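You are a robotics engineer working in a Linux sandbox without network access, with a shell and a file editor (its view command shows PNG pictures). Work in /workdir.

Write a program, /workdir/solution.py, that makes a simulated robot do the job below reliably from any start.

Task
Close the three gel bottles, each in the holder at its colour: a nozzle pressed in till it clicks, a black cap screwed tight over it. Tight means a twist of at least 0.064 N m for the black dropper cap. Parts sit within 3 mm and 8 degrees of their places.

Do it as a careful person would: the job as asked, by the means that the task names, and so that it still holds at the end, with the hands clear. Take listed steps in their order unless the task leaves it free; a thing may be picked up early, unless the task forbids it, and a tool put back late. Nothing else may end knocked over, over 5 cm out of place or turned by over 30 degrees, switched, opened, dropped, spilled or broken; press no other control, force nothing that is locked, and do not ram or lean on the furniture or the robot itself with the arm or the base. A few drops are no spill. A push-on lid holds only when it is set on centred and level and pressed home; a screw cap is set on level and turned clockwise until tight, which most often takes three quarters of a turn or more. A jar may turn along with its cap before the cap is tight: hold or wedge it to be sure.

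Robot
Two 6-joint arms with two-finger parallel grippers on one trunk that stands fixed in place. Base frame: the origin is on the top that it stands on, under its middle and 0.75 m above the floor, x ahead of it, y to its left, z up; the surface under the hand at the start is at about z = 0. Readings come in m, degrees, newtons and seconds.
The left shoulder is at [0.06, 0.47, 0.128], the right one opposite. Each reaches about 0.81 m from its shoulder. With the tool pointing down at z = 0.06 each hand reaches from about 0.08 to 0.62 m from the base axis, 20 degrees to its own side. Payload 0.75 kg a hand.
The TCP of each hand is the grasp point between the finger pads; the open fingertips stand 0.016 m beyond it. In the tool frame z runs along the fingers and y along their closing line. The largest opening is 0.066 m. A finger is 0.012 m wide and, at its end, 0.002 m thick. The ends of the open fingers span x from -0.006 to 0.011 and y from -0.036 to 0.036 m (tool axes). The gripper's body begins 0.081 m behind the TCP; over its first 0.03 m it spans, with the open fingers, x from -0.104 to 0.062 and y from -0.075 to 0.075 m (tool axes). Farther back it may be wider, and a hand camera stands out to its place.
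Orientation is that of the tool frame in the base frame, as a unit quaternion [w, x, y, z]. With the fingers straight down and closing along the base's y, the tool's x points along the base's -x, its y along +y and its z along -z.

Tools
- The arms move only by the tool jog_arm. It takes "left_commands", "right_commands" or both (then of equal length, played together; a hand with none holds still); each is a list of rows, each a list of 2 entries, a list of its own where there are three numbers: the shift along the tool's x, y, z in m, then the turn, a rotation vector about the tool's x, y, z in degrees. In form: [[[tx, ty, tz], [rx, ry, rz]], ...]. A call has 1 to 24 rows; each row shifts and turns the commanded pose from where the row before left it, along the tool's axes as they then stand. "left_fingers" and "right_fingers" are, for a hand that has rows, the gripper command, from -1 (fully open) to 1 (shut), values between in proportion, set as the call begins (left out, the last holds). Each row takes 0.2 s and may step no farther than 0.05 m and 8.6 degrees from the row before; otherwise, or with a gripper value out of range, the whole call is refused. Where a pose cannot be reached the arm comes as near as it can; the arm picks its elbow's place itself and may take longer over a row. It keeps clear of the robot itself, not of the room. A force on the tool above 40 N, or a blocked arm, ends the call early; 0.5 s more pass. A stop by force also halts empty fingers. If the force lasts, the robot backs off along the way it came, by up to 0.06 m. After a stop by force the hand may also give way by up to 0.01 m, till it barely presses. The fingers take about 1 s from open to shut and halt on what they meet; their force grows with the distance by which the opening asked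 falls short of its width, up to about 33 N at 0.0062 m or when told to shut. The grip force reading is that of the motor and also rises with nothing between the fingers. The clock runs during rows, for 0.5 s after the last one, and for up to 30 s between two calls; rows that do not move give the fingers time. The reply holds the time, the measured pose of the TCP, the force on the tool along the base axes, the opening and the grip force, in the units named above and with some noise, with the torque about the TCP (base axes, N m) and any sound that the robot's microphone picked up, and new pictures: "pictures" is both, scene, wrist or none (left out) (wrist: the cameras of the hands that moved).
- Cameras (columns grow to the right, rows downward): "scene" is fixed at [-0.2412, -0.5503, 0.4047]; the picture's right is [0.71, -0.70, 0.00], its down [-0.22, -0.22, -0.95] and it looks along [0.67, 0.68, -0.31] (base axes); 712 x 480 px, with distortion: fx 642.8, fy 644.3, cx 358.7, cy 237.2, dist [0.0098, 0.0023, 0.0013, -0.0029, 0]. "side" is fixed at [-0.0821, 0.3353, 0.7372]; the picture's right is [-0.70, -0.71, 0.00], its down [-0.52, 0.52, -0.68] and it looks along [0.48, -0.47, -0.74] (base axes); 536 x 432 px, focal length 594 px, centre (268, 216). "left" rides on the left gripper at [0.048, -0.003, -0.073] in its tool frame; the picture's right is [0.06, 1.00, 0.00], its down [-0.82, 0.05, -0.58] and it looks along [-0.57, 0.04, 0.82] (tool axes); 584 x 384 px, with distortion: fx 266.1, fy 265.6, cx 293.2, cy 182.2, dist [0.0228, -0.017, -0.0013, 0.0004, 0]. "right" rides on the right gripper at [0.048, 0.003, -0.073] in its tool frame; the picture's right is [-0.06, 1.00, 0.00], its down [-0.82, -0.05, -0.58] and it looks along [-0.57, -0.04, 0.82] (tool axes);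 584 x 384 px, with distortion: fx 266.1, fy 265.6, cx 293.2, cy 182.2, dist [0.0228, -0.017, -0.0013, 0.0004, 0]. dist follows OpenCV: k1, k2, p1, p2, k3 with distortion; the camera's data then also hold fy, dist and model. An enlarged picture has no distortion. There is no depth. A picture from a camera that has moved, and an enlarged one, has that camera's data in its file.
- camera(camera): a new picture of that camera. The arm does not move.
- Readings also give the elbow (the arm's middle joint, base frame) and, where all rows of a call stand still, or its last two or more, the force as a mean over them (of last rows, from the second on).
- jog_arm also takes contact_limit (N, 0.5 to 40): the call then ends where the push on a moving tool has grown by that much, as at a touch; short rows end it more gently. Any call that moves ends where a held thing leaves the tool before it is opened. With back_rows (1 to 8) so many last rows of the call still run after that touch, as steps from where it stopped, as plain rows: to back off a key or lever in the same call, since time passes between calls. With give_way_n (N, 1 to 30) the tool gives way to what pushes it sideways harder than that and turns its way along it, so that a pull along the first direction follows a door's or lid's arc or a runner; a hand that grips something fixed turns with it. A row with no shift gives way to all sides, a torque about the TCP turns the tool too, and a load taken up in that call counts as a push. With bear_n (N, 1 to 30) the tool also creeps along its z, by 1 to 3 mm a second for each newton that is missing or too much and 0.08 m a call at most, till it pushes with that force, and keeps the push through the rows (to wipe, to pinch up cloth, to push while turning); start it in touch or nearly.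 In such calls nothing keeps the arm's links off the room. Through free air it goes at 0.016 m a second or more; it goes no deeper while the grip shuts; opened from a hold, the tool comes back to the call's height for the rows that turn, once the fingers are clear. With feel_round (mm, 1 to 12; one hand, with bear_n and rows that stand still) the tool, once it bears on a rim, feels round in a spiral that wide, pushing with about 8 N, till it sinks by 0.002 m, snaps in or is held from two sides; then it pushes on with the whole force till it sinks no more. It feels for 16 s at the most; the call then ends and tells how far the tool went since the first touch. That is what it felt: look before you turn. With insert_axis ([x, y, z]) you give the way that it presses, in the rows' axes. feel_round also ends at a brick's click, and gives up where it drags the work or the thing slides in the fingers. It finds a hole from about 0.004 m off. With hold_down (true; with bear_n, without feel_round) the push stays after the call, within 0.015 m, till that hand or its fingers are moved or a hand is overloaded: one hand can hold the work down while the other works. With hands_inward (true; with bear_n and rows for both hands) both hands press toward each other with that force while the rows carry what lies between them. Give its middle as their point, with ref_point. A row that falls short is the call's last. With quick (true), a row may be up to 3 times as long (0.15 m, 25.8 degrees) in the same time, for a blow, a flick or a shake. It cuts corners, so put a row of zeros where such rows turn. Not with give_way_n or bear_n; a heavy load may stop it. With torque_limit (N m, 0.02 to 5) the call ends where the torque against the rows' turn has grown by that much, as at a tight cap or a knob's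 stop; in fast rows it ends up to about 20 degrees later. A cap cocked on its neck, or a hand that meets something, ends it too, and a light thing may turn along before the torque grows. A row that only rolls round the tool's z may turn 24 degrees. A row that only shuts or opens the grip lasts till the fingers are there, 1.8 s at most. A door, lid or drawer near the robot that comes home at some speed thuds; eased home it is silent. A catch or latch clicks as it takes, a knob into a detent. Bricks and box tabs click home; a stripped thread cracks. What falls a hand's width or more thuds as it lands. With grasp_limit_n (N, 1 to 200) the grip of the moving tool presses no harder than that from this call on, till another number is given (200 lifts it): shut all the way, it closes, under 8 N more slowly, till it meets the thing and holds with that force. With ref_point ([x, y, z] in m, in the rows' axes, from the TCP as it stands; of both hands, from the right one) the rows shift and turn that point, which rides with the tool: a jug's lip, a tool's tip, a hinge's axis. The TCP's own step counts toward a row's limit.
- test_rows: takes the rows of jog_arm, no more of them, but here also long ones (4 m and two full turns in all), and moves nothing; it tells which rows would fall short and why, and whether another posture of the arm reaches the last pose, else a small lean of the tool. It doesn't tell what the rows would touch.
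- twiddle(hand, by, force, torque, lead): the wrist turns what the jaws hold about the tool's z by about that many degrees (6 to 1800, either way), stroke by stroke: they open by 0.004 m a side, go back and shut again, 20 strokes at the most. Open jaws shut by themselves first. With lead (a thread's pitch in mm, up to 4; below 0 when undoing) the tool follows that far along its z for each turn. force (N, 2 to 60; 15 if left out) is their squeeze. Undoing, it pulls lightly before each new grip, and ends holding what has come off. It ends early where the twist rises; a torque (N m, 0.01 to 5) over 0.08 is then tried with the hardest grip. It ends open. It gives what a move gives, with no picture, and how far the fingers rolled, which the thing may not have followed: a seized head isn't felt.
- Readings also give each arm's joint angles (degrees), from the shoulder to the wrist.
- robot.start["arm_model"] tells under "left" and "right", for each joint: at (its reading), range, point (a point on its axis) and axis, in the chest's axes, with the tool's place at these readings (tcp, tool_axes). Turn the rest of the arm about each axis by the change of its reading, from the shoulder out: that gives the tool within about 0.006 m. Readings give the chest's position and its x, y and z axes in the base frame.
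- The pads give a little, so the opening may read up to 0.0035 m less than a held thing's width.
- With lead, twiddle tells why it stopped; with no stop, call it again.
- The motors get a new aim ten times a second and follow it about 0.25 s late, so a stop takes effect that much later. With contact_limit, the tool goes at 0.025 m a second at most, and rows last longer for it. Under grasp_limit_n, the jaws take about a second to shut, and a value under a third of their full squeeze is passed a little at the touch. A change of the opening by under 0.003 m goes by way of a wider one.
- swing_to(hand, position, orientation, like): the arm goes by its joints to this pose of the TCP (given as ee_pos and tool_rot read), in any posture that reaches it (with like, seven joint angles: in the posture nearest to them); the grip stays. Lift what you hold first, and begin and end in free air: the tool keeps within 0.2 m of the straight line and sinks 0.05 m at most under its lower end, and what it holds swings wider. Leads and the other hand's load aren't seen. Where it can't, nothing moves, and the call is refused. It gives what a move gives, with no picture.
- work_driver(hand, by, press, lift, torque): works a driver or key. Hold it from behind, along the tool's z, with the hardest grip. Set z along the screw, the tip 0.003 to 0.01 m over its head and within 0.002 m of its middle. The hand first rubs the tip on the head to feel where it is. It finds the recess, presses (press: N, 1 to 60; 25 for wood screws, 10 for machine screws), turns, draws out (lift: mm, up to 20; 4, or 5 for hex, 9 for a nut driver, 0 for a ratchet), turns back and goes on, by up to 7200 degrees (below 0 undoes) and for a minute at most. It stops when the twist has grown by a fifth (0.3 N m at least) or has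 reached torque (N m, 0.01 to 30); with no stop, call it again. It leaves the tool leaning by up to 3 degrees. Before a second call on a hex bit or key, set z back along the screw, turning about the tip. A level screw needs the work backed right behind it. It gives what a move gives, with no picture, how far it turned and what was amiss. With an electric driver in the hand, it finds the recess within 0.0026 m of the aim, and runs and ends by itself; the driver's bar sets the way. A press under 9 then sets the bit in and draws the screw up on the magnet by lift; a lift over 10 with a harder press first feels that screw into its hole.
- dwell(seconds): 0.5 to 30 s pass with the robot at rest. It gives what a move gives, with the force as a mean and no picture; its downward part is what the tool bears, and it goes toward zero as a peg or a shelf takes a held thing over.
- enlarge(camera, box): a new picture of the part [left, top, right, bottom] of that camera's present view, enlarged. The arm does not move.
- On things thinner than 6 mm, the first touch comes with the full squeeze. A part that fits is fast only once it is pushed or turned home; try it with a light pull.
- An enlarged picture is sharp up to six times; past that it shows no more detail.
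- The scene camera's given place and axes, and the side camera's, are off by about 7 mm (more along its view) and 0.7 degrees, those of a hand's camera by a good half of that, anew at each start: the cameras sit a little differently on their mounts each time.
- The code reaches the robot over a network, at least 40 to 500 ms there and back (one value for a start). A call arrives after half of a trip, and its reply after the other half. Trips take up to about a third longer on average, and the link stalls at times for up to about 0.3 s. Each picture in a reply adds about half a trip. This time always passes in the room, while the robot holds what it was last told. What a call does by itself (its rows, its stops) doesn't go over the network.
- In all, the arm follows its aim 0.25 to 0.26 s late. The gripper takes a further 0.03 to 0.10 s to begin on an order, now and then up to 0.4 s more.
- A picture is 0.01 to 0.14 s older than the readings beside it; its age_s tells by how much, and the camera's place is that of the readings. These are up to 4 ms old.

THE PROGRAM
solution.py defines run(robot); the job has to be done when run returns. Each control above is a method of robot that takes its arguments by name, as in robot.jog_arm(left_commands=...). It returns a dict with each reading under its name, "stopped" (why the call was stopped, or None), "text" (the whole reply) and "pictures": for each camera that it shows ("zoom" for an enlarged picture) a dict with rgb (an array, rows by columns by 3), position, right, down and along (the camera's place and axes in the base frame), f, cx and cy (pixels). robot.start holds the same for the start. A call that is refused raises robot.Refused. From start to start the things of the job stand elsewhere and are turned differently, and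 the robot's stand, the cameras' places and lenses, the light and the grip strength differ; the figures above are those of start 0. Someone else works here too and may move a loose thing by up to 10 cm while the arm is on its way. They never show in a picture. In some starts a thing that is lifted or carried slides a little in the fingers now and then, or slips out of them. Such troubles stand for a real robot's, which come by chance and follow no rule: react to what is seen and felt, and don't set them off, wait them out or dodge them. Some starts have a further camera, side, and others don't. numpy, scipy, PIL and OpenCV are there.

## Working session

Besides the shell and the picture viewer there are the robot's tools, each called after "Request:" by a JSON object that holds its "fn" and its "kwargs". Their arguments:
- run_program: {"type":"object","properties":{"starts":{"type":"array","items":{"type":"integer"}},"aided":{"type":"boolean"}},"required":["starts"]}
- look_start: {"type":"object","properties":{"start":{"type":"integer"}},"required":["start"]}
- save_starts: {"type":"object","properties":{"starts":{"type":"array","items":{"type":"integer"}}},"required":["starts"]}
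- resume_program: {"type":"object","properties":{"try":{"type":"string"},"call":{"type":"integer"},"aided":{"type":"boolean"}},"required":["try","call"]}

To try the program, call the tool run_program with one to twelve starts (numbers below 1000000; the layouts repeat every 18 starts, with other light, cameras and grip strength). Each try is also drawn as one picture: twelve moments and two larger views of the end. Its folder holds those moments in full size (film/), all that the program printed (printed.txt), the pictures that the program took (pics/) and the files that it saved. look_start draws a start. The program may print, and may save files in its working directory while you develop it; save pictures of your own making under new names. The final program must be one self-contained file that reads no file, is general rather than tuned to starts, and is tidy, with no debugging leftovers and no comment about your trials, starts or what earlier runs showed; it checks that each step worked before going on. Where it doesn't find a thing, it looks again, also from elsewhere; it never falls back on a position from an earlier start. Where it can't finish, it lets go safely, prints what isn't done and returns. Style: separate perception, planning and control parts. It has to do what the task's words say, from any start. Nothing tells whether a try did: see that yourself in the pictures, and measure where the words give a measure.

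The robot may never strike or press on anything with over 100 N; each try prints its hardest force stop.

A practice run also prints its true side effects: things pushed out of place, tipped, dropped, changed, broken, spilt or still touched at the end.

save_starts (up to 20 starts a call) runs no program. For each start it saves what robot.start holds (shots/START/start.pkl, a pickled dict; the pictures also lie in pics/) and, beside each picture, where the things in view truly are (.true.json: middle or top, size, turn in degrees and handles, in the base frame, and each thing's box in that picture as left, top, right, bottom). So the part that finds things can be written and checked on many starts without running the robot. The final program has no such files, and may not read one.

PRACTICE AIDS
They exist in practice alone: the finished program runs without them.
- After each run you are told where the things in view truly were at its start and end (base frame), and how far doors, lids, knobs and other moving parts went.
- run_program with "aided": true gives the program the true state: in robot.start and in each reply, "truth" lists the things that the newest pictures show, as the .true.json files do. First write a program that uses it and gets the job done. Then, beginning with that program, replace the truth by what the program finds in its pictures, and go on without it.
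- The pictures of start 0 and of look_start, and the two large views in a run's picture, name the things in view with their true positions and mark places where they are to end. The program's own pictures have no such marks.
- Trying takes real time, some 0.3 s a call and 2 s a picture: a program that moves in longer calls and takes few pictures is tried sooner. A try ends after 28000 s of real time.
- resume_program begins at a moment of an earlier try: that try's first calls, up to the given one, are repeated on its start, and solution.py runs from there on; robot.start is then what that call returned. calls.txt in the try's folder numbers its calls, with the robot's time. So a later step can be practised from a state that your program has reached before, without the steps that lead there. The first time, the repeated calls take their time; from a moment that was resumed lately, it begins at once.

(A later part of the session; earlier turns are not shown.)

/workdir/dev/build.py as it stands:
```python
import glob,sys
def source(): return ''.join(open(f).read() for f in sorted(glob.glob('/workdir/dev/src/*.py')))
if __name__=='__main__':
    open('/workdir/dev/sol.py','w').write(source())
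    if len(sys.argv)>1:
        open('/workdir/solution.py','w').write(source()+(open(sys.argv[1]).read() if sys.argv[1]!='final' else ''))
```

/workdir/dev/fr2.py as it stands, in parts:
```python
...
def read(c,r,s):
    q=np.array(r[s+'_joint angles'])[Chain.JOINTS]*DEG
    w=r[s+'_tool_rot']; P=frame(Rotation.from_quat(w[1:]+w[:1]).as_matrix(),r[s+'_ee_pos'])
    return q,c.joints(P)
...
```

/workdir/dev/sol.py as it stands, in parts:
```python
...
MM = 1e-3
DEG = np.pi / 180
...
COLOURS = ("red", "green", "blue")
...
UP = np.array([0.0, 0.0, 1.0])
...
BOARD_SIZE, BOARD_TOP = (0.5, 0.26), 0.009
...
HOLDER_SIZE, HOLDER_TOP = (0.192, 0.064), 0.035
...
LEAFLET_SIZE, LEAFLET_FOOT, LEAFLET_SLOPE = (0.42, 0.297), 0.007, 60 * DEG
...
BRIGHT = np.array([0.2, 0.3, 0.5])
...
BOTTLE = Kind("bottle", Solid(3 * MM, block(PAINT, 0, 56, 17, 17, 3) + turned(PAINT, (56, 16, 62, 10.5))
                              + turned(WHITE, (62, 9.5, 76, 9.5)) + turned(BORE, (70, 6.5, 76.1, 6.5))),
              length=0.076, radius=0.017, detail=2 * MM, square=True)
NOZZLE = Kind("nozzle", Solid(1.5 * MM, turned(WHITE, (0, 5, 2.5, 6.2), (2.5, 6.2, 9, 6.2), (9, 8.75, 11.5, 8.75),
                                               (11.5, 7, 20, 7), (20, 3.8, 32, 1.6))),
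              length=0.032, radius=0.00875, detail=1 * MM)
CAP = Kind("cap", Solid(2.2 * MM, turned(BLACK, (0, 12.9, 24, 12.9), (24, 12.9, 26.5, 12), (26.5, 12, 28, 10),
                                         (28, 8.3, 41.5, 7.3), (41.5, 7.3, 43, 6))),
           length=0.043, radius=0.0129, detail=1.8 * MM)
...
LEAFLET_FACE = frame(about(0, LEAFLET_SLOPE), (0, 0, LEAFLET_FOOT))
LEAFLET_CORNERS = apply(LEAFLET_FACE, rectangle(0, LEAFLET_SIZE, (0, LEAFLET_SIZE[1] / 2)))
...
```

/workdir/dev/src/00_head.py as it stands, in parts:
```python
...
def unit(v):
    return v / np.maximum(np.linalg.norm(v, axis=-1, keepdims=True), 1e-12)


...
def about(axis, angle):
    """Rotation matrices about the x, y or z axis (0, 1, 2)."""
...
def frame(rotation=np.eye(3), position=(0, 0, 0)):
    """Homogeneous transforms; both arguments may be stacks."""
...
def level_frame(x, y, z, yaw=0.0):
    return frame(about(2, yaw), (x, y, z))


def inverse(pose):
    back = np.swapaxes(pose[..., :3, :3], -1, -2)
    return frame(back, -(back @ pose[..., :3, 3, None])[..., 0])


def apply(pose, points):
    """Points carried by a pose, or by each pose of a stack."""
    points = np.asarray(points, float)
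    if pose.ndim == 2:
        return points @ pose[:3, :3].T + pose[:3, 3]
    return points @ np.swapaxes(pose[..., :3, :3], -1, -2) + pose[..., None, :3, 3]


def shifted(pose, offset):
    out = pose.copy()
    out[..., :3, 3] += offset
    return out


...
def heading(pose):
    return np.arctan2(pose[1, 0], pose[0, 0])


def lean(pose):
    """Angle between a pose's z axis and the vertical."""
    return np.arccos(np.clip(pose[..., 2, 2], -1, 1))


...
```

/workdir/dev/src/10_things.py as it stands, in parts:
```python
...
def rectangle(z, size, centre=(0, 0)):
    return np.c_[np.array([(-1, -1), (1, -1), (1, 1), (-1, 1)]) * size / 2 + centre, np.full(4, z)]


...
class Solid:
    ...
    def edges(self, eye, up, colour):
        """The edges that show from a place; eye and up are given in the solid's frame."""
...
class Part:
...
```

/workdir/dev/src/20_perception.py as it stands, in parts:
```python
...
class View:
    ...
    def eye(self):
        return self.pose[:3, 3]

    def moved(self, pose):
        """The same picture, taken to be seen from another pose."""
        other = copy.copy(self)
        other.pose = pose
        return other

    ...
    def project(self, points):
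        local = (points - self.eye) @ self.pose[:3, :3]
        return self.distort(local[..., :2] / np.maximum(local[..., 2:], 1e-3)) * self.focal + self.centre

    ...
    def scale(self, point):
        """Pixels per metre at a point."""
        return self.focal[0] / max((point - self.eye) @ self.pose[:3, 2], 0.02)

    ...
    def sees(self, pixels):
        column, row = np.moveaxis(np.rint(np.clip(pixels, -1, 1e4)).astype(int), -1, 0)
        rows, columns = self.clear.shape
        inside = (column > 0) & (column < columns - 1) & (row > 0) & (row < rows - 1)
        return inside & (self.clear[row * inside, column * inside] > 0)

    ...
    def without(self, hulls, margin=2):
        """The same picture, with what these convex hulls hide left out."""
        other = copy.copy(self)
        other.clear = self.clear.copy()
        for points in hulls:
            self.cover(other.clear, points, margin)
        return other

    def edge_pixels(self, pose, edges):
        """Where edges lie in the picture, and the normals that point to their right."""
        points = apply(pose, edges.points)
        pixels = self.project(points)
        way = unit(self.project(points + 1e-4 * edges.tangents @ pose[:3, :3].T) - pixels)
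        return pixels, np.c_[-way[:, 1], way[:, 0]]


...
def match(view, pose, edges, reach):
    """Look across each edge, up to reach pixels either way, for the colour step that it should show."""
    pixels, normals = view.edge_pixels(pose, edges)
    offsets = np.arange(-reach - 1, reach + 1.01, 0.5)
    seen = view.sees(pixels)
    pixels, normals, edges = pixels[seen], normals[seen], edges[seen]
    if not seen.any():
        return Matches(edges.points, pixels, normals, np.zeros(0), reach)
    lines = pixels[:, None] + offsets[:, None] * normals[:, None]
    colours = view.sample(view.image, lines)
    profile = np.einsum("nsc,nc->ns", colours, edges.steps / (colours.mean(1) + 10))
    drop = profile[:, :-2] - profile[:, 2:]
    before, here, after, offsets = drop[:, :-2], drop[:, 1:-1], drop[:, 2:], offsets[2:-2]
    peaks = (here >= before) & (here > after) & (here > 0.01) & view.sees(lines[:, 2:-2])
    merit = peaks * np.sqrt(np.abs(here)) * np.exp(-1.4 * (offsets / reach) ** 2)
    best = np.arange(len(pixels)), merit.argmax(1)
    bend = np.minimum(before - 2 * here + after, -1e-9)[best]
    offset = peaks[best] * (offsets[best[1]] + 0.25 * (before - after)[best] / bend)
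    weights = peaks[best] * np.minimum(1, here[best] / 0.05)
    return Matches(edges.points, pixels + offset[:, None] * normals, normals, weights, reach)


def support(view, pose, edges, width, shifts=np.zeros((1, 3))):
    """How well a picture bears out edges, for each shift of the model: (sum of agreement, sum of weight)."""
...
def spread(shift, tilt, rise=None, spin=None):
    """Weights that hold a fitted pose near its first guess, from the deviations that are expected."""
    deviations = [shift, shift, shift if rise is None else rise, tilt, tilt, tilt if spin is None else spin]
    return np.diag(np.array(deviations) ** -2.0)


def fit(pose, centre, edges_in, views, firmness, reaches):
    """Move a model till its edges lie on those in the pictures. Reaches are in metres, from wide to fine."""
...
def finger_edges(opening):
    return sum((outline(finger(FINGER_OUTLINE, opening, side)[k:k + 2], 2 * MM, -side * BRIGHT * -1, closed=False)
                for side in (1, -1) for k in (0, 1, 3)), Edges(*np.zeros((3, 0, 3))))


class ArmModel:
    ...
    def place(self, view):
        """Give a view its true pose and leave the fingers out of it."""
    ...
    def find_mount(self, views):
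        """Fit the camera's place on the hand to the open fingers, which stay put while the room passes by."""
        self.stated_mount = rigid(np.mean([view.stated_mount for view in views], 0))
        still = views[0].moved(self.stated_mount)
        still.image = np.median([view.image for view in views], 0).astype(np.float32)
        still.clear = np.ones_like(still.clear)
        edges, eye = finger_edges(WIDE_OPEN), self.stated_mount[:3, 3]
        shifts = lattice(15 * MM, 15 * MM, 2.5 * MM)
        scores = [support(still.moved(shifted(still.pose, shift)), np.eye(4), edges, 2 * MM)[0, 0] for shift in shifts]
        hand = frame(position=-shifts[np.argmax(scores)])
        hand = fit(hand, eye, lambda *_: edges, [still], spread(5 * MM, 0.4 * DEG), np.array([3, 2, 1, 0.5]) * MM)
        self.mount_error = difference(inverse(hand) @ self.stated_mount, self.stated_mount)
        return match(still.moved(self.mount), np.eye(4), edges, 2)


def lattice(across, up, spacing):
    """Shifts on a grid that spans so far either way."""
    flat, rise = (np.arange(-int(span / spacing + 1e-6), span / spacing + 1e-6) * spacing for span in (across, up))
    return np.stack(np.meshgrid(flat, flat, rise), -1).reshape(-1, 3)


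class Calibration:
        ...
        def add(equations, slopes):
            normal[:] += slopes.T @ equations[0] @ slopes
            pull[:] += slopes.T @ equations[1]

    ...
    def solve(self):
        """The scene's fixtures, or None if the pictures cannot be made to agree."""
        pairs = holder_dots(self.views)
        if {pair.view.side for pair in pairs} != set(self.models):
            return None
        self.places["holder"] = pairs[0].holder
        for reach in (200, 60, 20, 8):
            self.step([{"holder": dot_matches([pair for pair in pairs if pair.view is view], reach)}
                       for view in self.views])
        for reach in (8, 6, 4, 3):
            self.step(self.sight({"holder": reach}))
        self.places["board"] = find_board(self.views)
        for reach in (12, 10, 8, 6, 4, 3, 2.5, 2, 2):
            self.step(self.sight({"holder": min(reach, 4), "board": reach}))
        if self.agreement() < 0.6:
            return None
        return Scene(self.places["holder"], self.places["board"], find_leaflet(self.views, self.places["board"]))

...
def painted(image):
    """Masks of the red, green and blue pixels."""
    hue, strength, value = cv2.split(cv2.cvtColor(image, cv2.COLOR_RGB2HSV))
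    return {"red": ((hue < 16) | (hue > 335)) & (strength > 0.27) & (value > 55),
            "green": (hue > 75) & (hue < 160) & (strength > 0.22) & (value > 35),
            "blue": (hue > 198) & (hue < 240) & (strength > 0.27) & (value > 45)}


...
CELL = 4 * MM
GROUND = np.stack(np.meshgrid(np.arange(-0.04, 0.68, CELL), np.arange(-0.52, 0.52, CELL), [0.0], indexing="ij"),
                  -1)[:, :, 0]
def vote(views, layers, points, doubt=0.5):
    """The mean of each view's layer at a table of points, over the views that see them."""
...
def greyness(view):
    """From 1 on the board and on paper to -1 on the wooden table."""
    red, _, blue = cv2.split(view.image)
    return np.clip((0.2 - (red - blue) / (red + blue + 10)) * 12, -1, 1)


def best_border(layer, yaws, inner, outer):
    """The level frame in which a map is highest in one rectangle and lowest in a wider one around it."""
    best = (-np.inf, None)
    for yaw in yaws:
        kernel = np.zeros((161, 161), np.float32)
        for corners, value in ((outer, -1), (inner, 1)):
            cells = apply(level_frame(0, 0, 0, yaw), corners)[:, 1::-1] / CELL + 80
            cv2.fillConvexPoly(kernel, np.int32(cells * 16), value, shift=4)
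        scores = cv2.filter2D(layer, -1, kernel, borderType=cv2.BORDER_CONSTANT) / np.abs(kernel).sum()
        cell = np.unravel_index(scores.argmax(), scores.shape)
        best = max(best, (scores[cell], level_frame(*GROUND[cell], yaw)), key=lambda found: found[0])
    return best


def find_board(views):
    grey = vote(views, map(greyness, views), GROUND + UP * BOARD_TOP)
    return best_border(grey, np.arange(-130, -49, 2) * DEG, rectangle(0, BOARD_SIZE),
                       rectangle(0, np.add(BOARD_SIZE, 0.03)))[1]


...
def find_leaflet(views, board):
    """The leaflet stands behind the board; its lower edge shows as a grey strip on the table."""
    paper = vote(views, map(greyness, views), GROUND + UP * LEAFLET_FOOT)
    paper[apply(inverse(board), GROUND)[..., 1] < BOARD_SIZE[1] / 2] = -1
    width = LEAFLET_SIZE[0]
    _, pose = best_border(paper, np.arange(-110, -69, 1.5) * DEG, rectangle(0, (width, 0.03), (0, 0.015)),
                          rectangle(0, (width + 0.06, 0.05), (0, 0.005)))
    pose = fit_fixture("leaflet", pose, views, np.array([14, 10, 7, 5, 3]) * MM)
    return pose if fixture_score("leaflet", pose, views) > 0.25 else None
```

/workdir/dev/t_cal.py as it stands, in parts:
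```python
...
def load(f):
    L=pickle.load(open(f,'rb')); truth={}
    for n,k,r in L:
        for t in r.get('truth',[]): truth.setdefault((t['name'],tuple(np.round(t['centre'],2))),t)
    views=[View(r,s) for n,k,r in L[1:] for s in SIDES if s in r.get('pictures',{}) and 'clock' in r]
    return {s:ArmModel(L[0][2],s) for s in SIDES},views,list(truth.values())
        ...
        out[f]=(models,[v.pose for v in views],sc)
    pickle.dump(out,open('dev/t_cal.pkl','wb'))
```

```bash
cd /workdir && python3 - <<'E'
p='dev/src/20_perception.py'; s=open(p).read()
s=s.replace('''    pixels, normals = view.edge_pixels(pose, edges)
    middle = apply(pose, edges.points.mean(0))
    pixels = pixels + (view.project(middle + shifts) - view.project(middle))[:, None]
    across = normals * max(1.0, width * view.scale(middle))
''','''    points = apply(pose, edges.points)
    pixels = view.project(points + shifts[:, None])
    across = view.edge_pixels(pose, edges)[1] * max(1.0, width * view.scale(points.mean(0)))
''')
s=s.replace('''        scores = [support(still.moved(shifted(still.pose, shift)), np.eye(4), edges, 2 * MM)[0, 0] for shift in shifts]
        hand = frame(position=-shifts[np.argmax(scores)])
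''','''        hand = frame(position=shifts[support(still, np.eye(4), edges, 2 * MM, shifts)[0].argmax()])
''').replace('-side * BRIGHT * -1','side * BRIGHT')
s+='''

def holder_hulls(holder):
    return [apply(holder, np.vstack([rectangle(z, HOLDER_SIZE) for z in (BOARD_TOP, HOLDER_TOP)]))]


def part_hulls(part):
    return list(apply(part.pose, part.kind.solid.corners))


# --------------------------------------------------------------------------------------
# Parts
# --------------------------------------------------------------------------------------

SURE, LIKELY = 0.72, 0.55


def part_edges(part):
    def edges_in(view, pose):
        return part.kind.solid.edges(apply(inverse(pose), view.eye), pose[2, :3], part.colour)
    return edges_in


def part_scores(part, views, width, shifts=np.zeros((1, 3))):
    agreement, weight = sum(support(view, part.pose, part_edges(part)(view, part.pose), width, shifts)
                            for view in views)
    return agreement / (weight + 4)


def scan(part, views, across, up):
    """The part, shifted to where its edges are borne out best."""
    shifts = lattice(across, up, 1.8 * part.kind.detail)
    scores = part_scores(part, views, 1.1 * part.kind.detail, shifts)
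    return replace(part, pose=shifted(part.pose, shifts[scores.argmax()]), score=scores.max())


def refine(part, views, firmness):
    reaches = np.array([2.5, 1.8, 1.2, 0.8, 0.5]) * part.kind.detail
    part = replace(part, pose=fit(part.pose, UP * part.kind.length / 2, part_edges(part), views, firmness, reaches))
    return replace(part, score=part_scores(part, views, 0.4 * MM)[0])


def stand(part, views, floor):
    """Fit a part that stands upright on a floor of known height."""
    pose = level_frame(*part.middle[:2], floor, heading(part.pose))
    part = refine(replace(part, pose=pose), views, spread(5 * MM, 0.05 * DEG, 0.1 * MM, 20 * DEG))
    return replace(part, pose=level_frame(*part.pose[:3, 3], heading(part.pose)))


def settle(part, views, scene):
    """Fit a part freely, and again as standing on its floor if it turns out to be upright."""
    part = refine(part, views, spread(5 * MM, 12 * DEG))
    floors = {scene.floor(part.middle + shift) for shift in lattice(4 * MM, 0, 4 * MM)}
    floor = min(floors, key=lambda z: abs(z - part.pose[2, 3]))
    if lean(part.pose) < 12 * DEG and abs(floor - part.pose[2, 3]) < 4 * MM:
        standing = stand(part, views, floor)
        return standing if standing.score > part.score - 0.08 else part
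    return part


def guesses(kind, colour, spot, upright):
    """The ways in which a part may stand, or else lie or lean, about a spot."""
    if upright:
        angles = [(yaw, 0, 0) for yaw in range(0, 90 if kind.square else 1, 10)]
    else:
        postures = [(90, 0), (90, 25), (90, -25), (60, 0)] if kind.square else [(98, 0), (70, 0)]
        angles = [(yaw, tilt, roll) for yaw in range(0, 360, 15) for tilt, roll in postures]
    for yaw, tilt, roll in np.array(angles) * DEG:
        rotation = about(2, yaw) @ about(1, tilt) @ about(2, roll)
        height = BOARD_TOP / 2 + kind.radius * np.sin(tilt) + kind.length / 2 * max(np.cos(tilt), 0)
        yield Part(kind, colour, frame(rotation, np.r_[spot[:2], height] - rotation[:, 2] * kind.length / 2))


def best_views(views, spot, radius, count):
    """Near views, from differing sides, that show the room around a spot."""
    around = spot + lattice(radius, 0, radius)
    merits = {view: view.sees(view.project(around)).mean() ** 3 * view.scale(spot) for view in views}
    chosen = []
    while len(chosen) < count and max(merits.values(), default=0) > 150:
        chosen.append(max(merits, key=merits.get))
        way = unit(chosen[-1].eye - spot)
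        merits = {view: merit * min(1.0, 0.4 + np.linalg.norm(unit(view.eye - spot) - way))
                  for view, merit in merits.items() if view is not chosen[-1]}
    return chosen


def examine(kind, colour, spot, views, scene):
    """The pose that best explains the pictures of a spot as showing a part of this kind."""
    views, best = best_views(views, spot, kind.length / 3, 4), Part(kind, colour, np.eye(4))
    for upright in (True, False):
        if len(views) >= 2 and best.score < SURE:
            scanned = sorted((scan(guess, views, 5.5 * kind.detail, 5.5 * MM)
                              for guess in guesses(kind, colour, spot, upright)), key=lambda part: -part.score)
            best = max([best] + [settle(part, views, scene) for part in scanned[:2 if upright else 5]],
                       key=lambda part: part.score)
    return best


def likeness(view, kind, colour):
    """For each pixel, from 0 to 1, how much it looks like a part of this kind."""
    if colour:
        return np.float32(painted(view.image)[colour])
    if kind is CAP:
        brightness = view.image.max(2)
        return np.clip((0.6 - brightness / np.median(brightness[view.clear > 0])) * 4, 0, 1)
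    blue = cv2.GaussianBlur(view.image[..., 2], (0, 0), 0.7)
    around = cv2.morphologyEx(blue, cv2.MORPH_OPEN, cv2.getStructuringElement(cv2.MORPH_ELLIPSE, (27, 27)))
    return np.clip((blue / (around + 5) - 1.03) * 8, 0, 1)


def free_ground(scene, points):
    """Whether a loose part could be at these points."""
    x, y = points[..., 0], points[..., 1]
    free = (np.hypot(x, y) > 0.05) & (np.hypot(x - 0.04, np.abs(y) - 0.47) > 0.12)
    if scene.leaflet is not None:
        face = apply(inverse(scene.leaflet @ LEAFLET_FACE), points)
        free &= (face[..., 2] > 2 * MM) | (np.abs(face[..., 0]) > LEAFLET_SIZE[0] / 2)
    return free


def spots(kind, colour, views, scene):
    """Places where all pictures show something like a part of this kind, the likeliest first."""
    layers = [likeness(view, kind, colour) for view in views]
    heights = np.linspace(kind.radius - 2 * MM, BOARD_TOP + kind.length / 2, 3)
    votes = np.array([vote(views, layers, GROUND + UP * z, 0.8) ** 2 * free_ground(scene, GROUND + UP * z)
                      for z in heights])
    votes = ndimage.gaussian_filter(votes, (0.6, *[0.6 * kind.radius / CELL] * 2))
    peaks = (votes == ndimage.maximum_filter(votes, (5, *[int(2.5 * kind.radius / CELL) | 1] * 2))) & (votes > 0.02)
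    for level, row, column in np.argwhere(peaks)[np.argsort(-votes[peaks])]:
        yield GROUND[row, column] + UP * heights[level]


def find_parts(kind, colour, count, views, scene):
    """Up to count parts of one kind that the scene does not hold yet."""
    views = [view.without(hull for part in scene.parts for hull in part_hulls(part)) for view in views]
    fixtures = holder_hulls(scene.holder) if kind is NOZZLE else []
    if scene.leaflet is not None:
        fixtures.append(apply(scene.leaflet, LEAFLET_CORNERS + UP * 0.0))
    found = []

    def apart(point):
        return all(np.linalg.norm(point - part.middle) > kind.radius + part.kind.radius - 3 * MM
                   for part in scene.parts + found)

    for spot in itertools.islice(filter(apart, spots(kind, colour, [view.without(fixtures) for view in views], scene)),
                                 count + 4):
        part = examine(kind, colour, spot, views, scene)
        if part.score > LIKELY and apart(part.middle):
            found.append(part)
        if sum(part.score > SURE for part in found) >= count:
            break
    return sorted(found, key=lambda part: -part.score)[:count]
'''
open(p,'w').write(s)
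E
cat > dev/t_parts.py <<'E'
import sys,pickle,glob,time; sys.path.insert(0,'/workdir/dev')
from t_cal import *
C=pickle.load(open('dev/t_cal.pkl','rb')); F=sorted(C)
def get(f):
    _,views,truth=load(f); models,poses,sc=C[f]
    for v,P in zip(views,poses): models[v.side].place(v); v.pose=P
    return models,views,sc,truth
def gauge(sc,truth):
    t=[t for t in truth if 'board' in t['name']][0]; h=[t for t in truth if 'holder' in t['name']][0]
    return level_frame(*t['centre'][:2],0,t['yaw']*DEG)@inverse(sc.board)
def report(parts,truth,G):
    out=[]
    for t in truth:
        if not any(k in t['name'] for k in('gel','nozzle','cap')): continue
        c=[p for p in parts if p.kind.name in t['name'] and (p.colour or '') in t['name']]
        p=min(c,key=lambda p:np.linalg.norm(apply(G,p.middle)-t['centre']),default=None)
        e=(apply(G,p.middle)-t['centre'])*1000 if p else np.ones(3)*999
        bad=np.linalg.norm(e)>4 or abs(lean(p.pose)/DEG-t['tilt'])>5
        out.append(f"{t['name'].split()[-1][0]}{p.score if p else 0:.2f}"+(f"/{t['tilt']}:{lean(p.pose)/DEG if p else 0:.0f}" if t['tilt'] or bad else '')+(f" BAD{e.round(0)}" if bad else ''))
    return ' '.join(out)
if __name__=='__main__':
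    res={}
    for i in map(int,sys.argv[1:]):
        f=F[i]; models,views,sc,truth=get(f); t0=time.process_time()
        for kind,col,n in [(BOTTLE,c,1) for c in COLOURS]+[(CAP,None,3),(NOZZLE,None,3)]: sc.parts+=find_parts(kind,col,n,views,sc)
        print(i,report(sc.parts,truth,gauge(sc,truth)),'t',round(time.process_time()-t0,1),flush=True)
        pickle.dump([(p.kind.name,p.colour,p.pose,p.score) for p in sc.parts],open(f'dev/parts_{i}.pkl','wb'))
E
python3 dev/build.py && export OMP_NUM_THREADS=1 && timeout 280 python3 dev/t_cal.py 18 && (timeout 280 python3 dev/t_parts.py 0 1 2 3 4 5 6 7 8 > dev/o1.txt 2>&1 & timeout 280 python3 dev/t_parts.py 9 10 11 12 13 14 15 16 17 > dev/o2.txt 2>&1; wait; cat dev/o1.txt dev/o2.txt)
```

```text
start108 [3.5 0.9 0.3] [-0.3 -1.2 -0. ] [-0.7 -2.1 -0.4] ls 0.98 agr 0.93 wob 0.14 0.02 [ 0.92  7.1  -2.55] [1.0, 1.0] 0.6 4.4
start109 [0.3 1.2 0.9] [-0.  -0.8 -0. ] [-0.2 -1.4 -0.5] ls 0.99 agr 0.86 wob 0.14 0.014 [-4.84  0.3   9.02] [1.0, 1.0] 0.5 4.4
start110 [-7.7  0.1 -0.3] [ 0.5 -0.4 -0.1] [0.8 1.3 0.8] ls 0.97 agr 0.9 wob 0.16 0.021 [-2.14 -0.85  6.22] [1.0, 1.0] 0.6 4.3
start111 [-4.9  1.4 -0.4] [1.2 1.3 0.2] [ 0.9  2.5 -0. ] ls 0.99 agr 0.79 wob 0.18 0.023 [ 0.04 -6.68 -4.31] [1.0, 1.0] 0.5 4.3
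start112 [-2.6 -3.3 -0.4] [ 0.1 -0.3  0. ] [ 0.4 -2.1 -0.1] ls 0.94 agr 0.9 wob 0.17 0.023 [-6.1   2.72  4.71] [1.0, 1.0] 0.5 4.3
start113 [ 1.7 -1.1 -0.5] [0.1 0.  0. ] [ 0.3 -0.1  0.1] ls 0.97 agr 0.88 wob 0.18 0.023 [-0.22  0.83  1.1 ] [1.0, 1.0] 0.5 4.4
start114 [-4.8  0.7 -0.2] [-0.  -0.3  0. ] [ 0.4 -1.   0.2] ls 0.97 agr 0.84 wob 0.17 0.019 [-6.19  1.17  9.28] [1.0, 1.0] 0.6 5.1
start115 [ 3.4 -0.4  0.4] [0.1 0.3 0. ] None ls 0 agr 0.89 wob 0.17 0.024 [-2.65  2.29  4.57] [1.0, 1.0] 0.6 5.3
start116 [ 5.6  0.3 -0.2] [-0.  -0.6 -0.2] [-0.6 -2.9  0. ] ls 0.96 agr 0.83 wob 0.12 0.016 [ 7.61  2.13 -6.23] [1.0, 1.0] 0.6 4.3
start117 [1.4 1.8 0.6] [ 0.5 -0.2 -0.1] [ 1.  -1.3 -0.5] ls 0.98 agr 0.87 wob 0.19 0.024 [ 3.65 -0.58 -4.84] [1.0, 1.0] 0.5 4.3
start118 [0.6 0.  0.3] [ 1.  -0.2 -0.1] [ 0.8 -0.5  0.2] ls 0.98 agr 0.85 wob 0.25 0.036 [-7.24 -0.8   7.41] [1.0, 1.0] 0.5 4.0
start119 [1.8 0.1 0.2] [-0.1 -1.2  0.1] [ 0.4 -1.3 -0.5] ls 0.99 agr 0.75 wob 0.1 0.016 [-3.72  0.84  3.37] [1.0, 1.0] 0.5 4.1
start120 [-9.6  2.4  0. ] [ 0.5 -1.   0.5] [ 0.6 -0.3 -0.1] ls 0.94 agr 0.89 wob 0.2 0.029 [1.6  1.93 2.54] [1.0, 1.0] 0.5 4.2Traceback (most recent call last):
  File "/workdir/dev/t_cal.py", line 16, in <module>
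    if sc is None: print(f,'FAILED',c.agreement()); continue
                                    ~~~~~~~~~~~^^
  File "/workdir/dev/sol.py", line 735, in agreement
    for view, sighting in zip(self.views, self.sight({"holder": 2, "board": 2}))
                                          ~~~~~~~~~~^^^^^^^^^^^^^^^^^^^^^^^^^^^
  File "/workdir/dev/sol.py", line 711, in sight
    return [{name: match(view, self.places[name], FIXTURE_EDGES[name], reach) for name, reach in reaches.items()}
                               ~~~~~~~~~~~^^^^^^
KeyError: 'holder'
```

```bash
cd /workdir && sed -i "s/print(f,'FAILED',c.agreement())/print(f,'FAILED')/" dev/t_cal.py && sed -i 's/if {pair.view.side for pair in pairs} != set(self.models):/if not pairs:/' dev/src/20_perception.py && python3 dev/build.py && export OMP_NUM_THREADS=1 && timeout 280 python3 dev/t_cal.py 18 | tail -5; cat > dev/o.py <<'E'
from t_parts import *
ims=[]
for i in (7,0,4):
    models,views,sc,truth=get(F[i])
    paper = vote(views, map(greyness, views), GROUND + UP * LEAFLET_FOOT)
    paper[apply(inverse(sc.board), GROUND)[..., 1] < BOARD_SIZE[1] / 2] = -1
    print(best_border(paper, np.arange(-110, -69, 1.5) * DEG, rectangle(0, (.42, 0.03), (0, 0.015)),rectangle(0, (.48, 0.05), (0, 0.005)))[1][:2,3])
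    ims.append(cv2.resize(np.uint8(paper*127+128),None,fx=2,fy=2))
cv2.imwrite('dev/m.png',np.hstack(ims))
E
python3 dev/o.py
```

```text
runs/007_start121/log.pkl FAILED
start122 [ 4.4  1.1 -0.2] [0.3 0.9 0.1] [0.8 2.2 0.5] ls 0.98 agr 0.78 wob 0.18 0.018 [ 1.54 -1.47 -2.42] [1.0, 1.0] 0.6 4.5
start123 [ 6.6 -1.   0. ] [0.5 1.  0.3] [0.5 3.3 0.1] ls 0.99 agr 0.88 wob 0.14 0.015 [-3.97  0.01  2.03] [1.0, 1.0] 0.5 4.3
start124 [ 0.7 -1.   0.1] [ 0.4 -0.8 -0.1] [-0.2 -1.6  0. ] ls 0.96 agr 0.84 wob 0.16 0.019 [ 0.51 -5.1  -5.57] [1.0, 1.0] 0.5 4.3
start125 [-4.8 -0.3 -0.3] [-0.   0.1 -0. ] [0.8 1.3 0.5] ls 0.95 agr 0.86 wob 0.16 0.023 [-0.24 -0.92  1.87] [1.0, 1.0] 0.5 4.3
[0.46 0.27]
[ 0.53 -0.05]
[0.48 0.09]
```

View /workdir/dev/m.png

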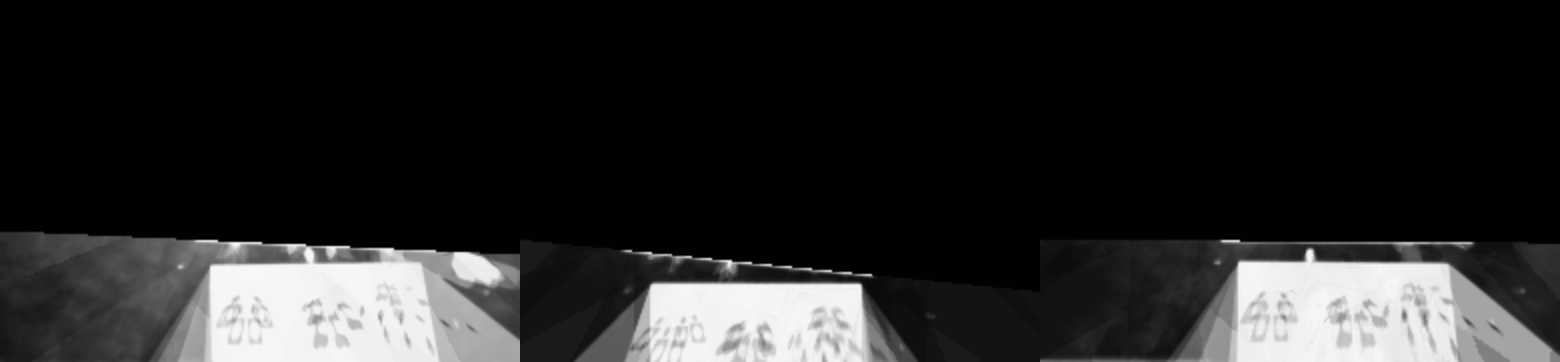

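```bash
cd /workdir && python3 - <<'E'
p='dev/src/20_perception.py'; s=open(p).read()
s=s.replace('''    return np.clip((0.2 - (red - blue) / (red + blue + 10)) * 12, -1, 1)
''','''    warmth = (red - blue) / (red + blue + 10)
    return np.clip((np.percentile(warmth[view.clear > 0], 85) - warmth) * 12 - 1.2, -1, 1)
''').replace('''        scores = cv2.filter2D(layer, -1, kernel, borderType=cv2.BORDER_CONSTANT) / np.abs(kernel).sum()
''','''        kernel /= np.where(kernel > 0, (kernel > 0).sum(), (kernel < 0).sum())
        scores = cv2.filter2D(layer, -1, kernel, borderType=cv2.BORDER_CONSTANT)
''').replace('''    return best_border(grey, np.arange(-130, -49, 2) * DEG, rectangle(0, BOARD_SIZE),
                       rectangle(0, np.add(BOARD_SIZE, 0.03)))[1]
''','''    return best_border(grey, np.arange(-130, -49, 2) * DEG, rectangle(0, BOARD_SIZE),
                       rectangle(0, np.add(BOARD_SIZE, 0.03)))
''').replace("_, pose = best_border(paper","pose = best_border(paper").replace('''key=lambda found: found[0])
    return best
''','''key=lambda found: found[0])
    return best[1]
''').replace('''    pose = best_border(paper, np.arange(-110, -69, 1.5) * DEG, rectangle(0, (width, 0.03), (0, 0.015)),
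                          rect''','''    pose = best_border(paper, np.arange(-110, -69, 1.5) * DEG, rectangle(0, (width, 0.03), (0, 0.015)),
                       rect''')
open(p,'w').write(s)
E
python3 dev/build.py && export OMP_NUM_THREADS=1 && timeout 280 python3 dev/t_cal.py 18 | cut -c1-95 && (timeout 400 python3 dev/t_parts.py 0 1 2 3 4 5 6 7 8 > dev/o1.txt 2>&1 & timeout 400 python3 dev/t_parts.py 9 10 11 12 13 14 15 16 > dev/o2.txt 2>&1; wait; cat dev/o1.txt dev/o2.txt)
```

```text
start108 [3.5 0.9 0.3] [-0.3 -1.2 -0. ] [-0.7 -2.1 -0.4] ls 0.98 agr 0.93 wob 0.14 0.02 [ 0.92 
start109 [0.3 1.2 0.9] [-0.  -0.8 -0. ] [-0.2 -1.4 -0.5] ls 0.99 agr 0.86 wob 0.14 0.014 [-4.84
start110 [-7.7  0.1 -0.3] [ 0.5 -0.4 -0.1] [0.8 1.3 0.8] ls 0.97 agr 0.9 wob 0.16 0.021 [-2.14 
start111 [-4.9  1.4 -0.4] [1.2 1.3 0.2] [ 0.9  2.5 -0. ] ls 0.99 agr 0.79 wob 0.18 0.023 [ 0.04
start112 [-2.6 -3.3 -0.4] [ 0.1 -0.3  0. ] [ 0.4 -2.1 -0.1] ls 0.94 agr 0.9 wob 0.17 0.023 [-6.
start113 [ 1.7 -1.1 -0.5] [0.1 0.  0. ] [ 0.3 -0.1  0.1] ls 0.97 agr 0.88 wob 0.18 0.023 [-0.22
start114 [-4.8  0.7 -0.2] [-0.  -0.3  0. ] [ 0.3 -0.9  0.2] ls 0.97 agr 0.84 wob 0.17 0.019 [-6
start115 [ 3.4 -0.4  0.4] [0.1 0.3 0. ] [-0.8 -1.4 -0.5] ls 0.93 agr 0.89 wob 0.17 0.024 [-2.65
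start116 [ 5.6  0.3 -0.2] [-0.  -0.6 -0.2] [-0.6 -2.9  0. ] ls 0.96 agr 0.83 wob 0.12 0.016 [ 7
start117 [1.4 1.8 0.6] [ 0.5 -0.2 -0.1] [ 1.  -1.3 -0.5] ls 0.98 agr 0.87 wob 0.19 0.024 [ 3.65
start118 [0.6 0.  0.3] [ 1.  -0.2 -0.1] [ 0.8 -0.5  0.2] ls 0.98 agr 0.85 wob 0.25 0.035 [-7.24
start119 [1.8 0.1 0.2] [-0.1 -1.2  0.1] [ 0.4 -1.3 -0.5] ls 0.99 agr 0.75 wob 0.1 0.016 [-3.72 
start120 [-9.6  2.4  0. ] [ 0.5 -1.   0.5] [ 0.6 -0.3 -0.1] ls 0.94 agr 0.9 wob 0.2 0.029 [1.6 
runs/007_start121/log.pkl FAILED
start122 [ 4.4  1.1 -0.2] [0.3 0.9 0.1] [0.8 2.2 0.5] ls 0.98 agr 0.78 wob 0.18 0.018 [ 1.54 -1
start123 [ 6.6 -1.   0. ] [0.5 1.  0.3] [0.5 3.3 0.1] ls 0.99 agr 0.88 wob 0.14 0.015 [-3.97  0
start124 [ 0.7 -1.   0.1] [ 0.4 -0.8 -0.1] [-0.2 -1.6  0. ] ls 0.96 agr 0.84 wob 0.16 0.019 [ 0
start125 [-4.8 -0.3 -0.3] [-0.   0.1 -0. ] [0.8 1.3 0.5] ls 0.95 agr 0.86 wob 0.16 0.023 [-0.24
0 b0.59 b0.85 b0.73 n0.86/102:100 n0.76 n0.76/0:0 BAD[104.  11.   0.] c0.94/90:87 c0.98 c0.98 t 36.2
1 b0.62 b0.76 b0.87/90:93 n0.00/0:0 BAD[999. 999. 999.] n0.00/0:0 BAD[999. 999. 999.] n0.00/0:0 BAD[999. 999. 999.] c0.94/90:94 c0.98 c0.98 t 42.8
2 b0.65 b0.00/90:0 BAD[999. 999. 999.] b0.80/90:90 n0.66 n0.66/0:0 BAD[-16.  43.   0.] n0.66/0:0 BAD[ 87. 147.   0.] c0.89 c0.98 c0.98 t 42.2
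3 b0.67 b0.76 b0.80 n0.84/0:100 BAD[  0. -48.  -8.] n0.84/102:100 n0.72 c0.98 c0.81/90:9 BAD[1. 1. 2.] c0.98 t 36.7
4 b0.62 b0.77 b0.77 n0.75 n0.75/0:0 BAD[47. 30.  3.] n0.73/77:76 c0.98 c0.97 c0.98 t 40.1
5 b0.69 b0.77 b0.80 n0.76 n0.81 n0.76 c0.97/90:92 c0.98 c0.98 t 25.7
6 b0.56 b0.56/90:92 BAD[17.  8. -0.] b0.75 n0.00/0:0 BAD[999. 999. 999.] n0.00/0:0 BAD[999. 999. 999.] n0.00/0:0 BAD[999. 999. 999.] c0.91 c0.98 c0.98 t 43.6
7 b0.59 b0.84 b0.92/90:93 n0.76 n0.73/102:101 n0.70 c0.98 c0.98 c0.98 t 40.3
8 b0.61/58:58 b0.76 b0.80 n0.67 n0.77/102:99 n0.77/0:99 BAD[108.  49. -17.] c0.98 c0.98 c0.98 t 45.0
9 b0.70 b0.57/90:103 BAD[14.  6. -7.] b0.79 n0.70 n0.70/0:0 BAD[11. 79.  0.] n0.70/0:0 BAD[  9. 142.   0.] c0.80 c0.98 c0.98 t 50.9
10 b0.59 b0.66 b0.75 n0.66 n0.72 n0.69 c0.89 c0.96/90:93 c0.97 t 43.0
11 b0.66 b0.81 b0.81 n0.78/0:0 BAD[  0. -48.   0.] n0.78 n0.78/0:0 BAD[-46.  52.   3.] c0.89 c0.98 c0.98 t 42.0
12 b0.64 b0.81 b0.69/90:86 BAD[  3. -18.   1.] n0.69/0:0 BAD[ 67. -48.   0.] n0.69 n0.69/0:0 BAD[ 58. 103.   0.] c0.98 c0.97 c0.98 t 45.7
13 b0.64 b0.81 b0.75 n0.81/0:0 BAD[-45. -25.   3.] n0.81 n0.81/0:0 BAD[-29.  32.   3.] c0.98 c0.98 c0.98 t 33.4
14 b0.72 b0.80 b0.84 n0.00/0:0 BAD[999. 999. 999.] n0.00/0:0 BAD[999. 999. 999.] n0.00/0:0 BAD[999. 999. 999.] c0.98 c0.76/90:11 BAD[1. 3. 4.] c0.98 t 33.3
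15 b0.64 b0.76 b0.73 n0.70/0:0 BAD[114. -92.  -9.] n0.70 n0.70/0:0 BAD[82. 98. -9.] c0.98 c0.98 c0.83/89:90 t 39.3
16 b0.68 b0.73 b0.76 n0.69 n0.69/0:0 BAD[-1. 66.  0.] n0.69/0:0 BAD[101. 148.   0.] c0.92 c0.98 c0.98 t 37.5
```

```bash
cd /workdir && cat > dev/draw.py <<'E'
from sol import *
KINDS={k.name:k for k in (BOTTLE,NOZZLE,CAP)}
def crop(v,p,size=200,span=None,draw=True):
    c=v.project(p.middle); half=(span or p.kind.length*.75)*v.scale(p.middle); k=size/2/half
    A=np.array([[k,0,size/2-k*c[0]],[0,k,size/2-k*c[1]]]); im=cv2.warpAffine(v.image,A,(size,size),flags=cv2.INTER_CUBIC).clip(0,255).astype(np.uint8)
    if draw:
        E=part_edges(p)(v,p.pose); px,n=v.edge_pixels(p.pose,E)
        for i in range(len(px)):
            a,w=support(v,p.pose,E[[i]],.4e-3)[:,0]; u=px[i]*k+A[:,2]
            col=(0,0,255) if w==0 else (0,255,0) if a/w>.5 else (255,255,0) if a/w>0 else (255,0,255)
            cv2.circle(im,(int(u[0]*16),int(u[1]*16)),16,col,-1,cv2.LINE_AA,4)
    return im
def sheet(ims,cols,name='/workdir/dev/m.png'):
    ims=list(ims)
    while len(ims)%cols: ims.append(ims[0]*0)
    cv2.imwrite(name,np.vstack([np.hstack(ims[i:i+cols]) for i in range(0,len(ims),cols)])[...,::-1])
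E
cat > dev/o.py <<'E'
from t_parts import *
from draw import *
ims=[]
for i,sel in ((0,(1,2,6)),(3,(3,4,5)),(6,(0,))):
    models,views,sc,truth=get(F[i]); P=[Part(KINDS[k],c,p,s) for k,c,p,s in pickle.load(open(f'dev/parts_{i}.pkl','rb'))]
    for j in sel:
        p=P[j]
        if i==3 and p.score>.9: continue
        V=best_views(views,p.middle,p.kind.length/3,4); ims+=[crop(v,p,260) for v in V]+[np.zeros((260,260,3),np.uint8)]*(4-len(V))
sheet(ims,4)
ims=[]
for i in (1,11,14):
    models,views,sc,truth=get(F[i]); L=[likeness(v,NOZZLE,None) for v in views]
    ims.append(cv2.cvtColor(cv2.resize(np.uint8(255*vote(views,L,GROUND+UP*.025,.8)),(584,384)),cv2.COLOR_GRAY2RGB)); ims+=[np.uint8(views[1].image),cv2.cvtColor(np.uint8(255*L[1]),cv2.COLOR_GRAY2RGB)]
sheet(ims,3,'dev/m2.png')
E
python3 dev/o.py
```

```text
(no output)
```

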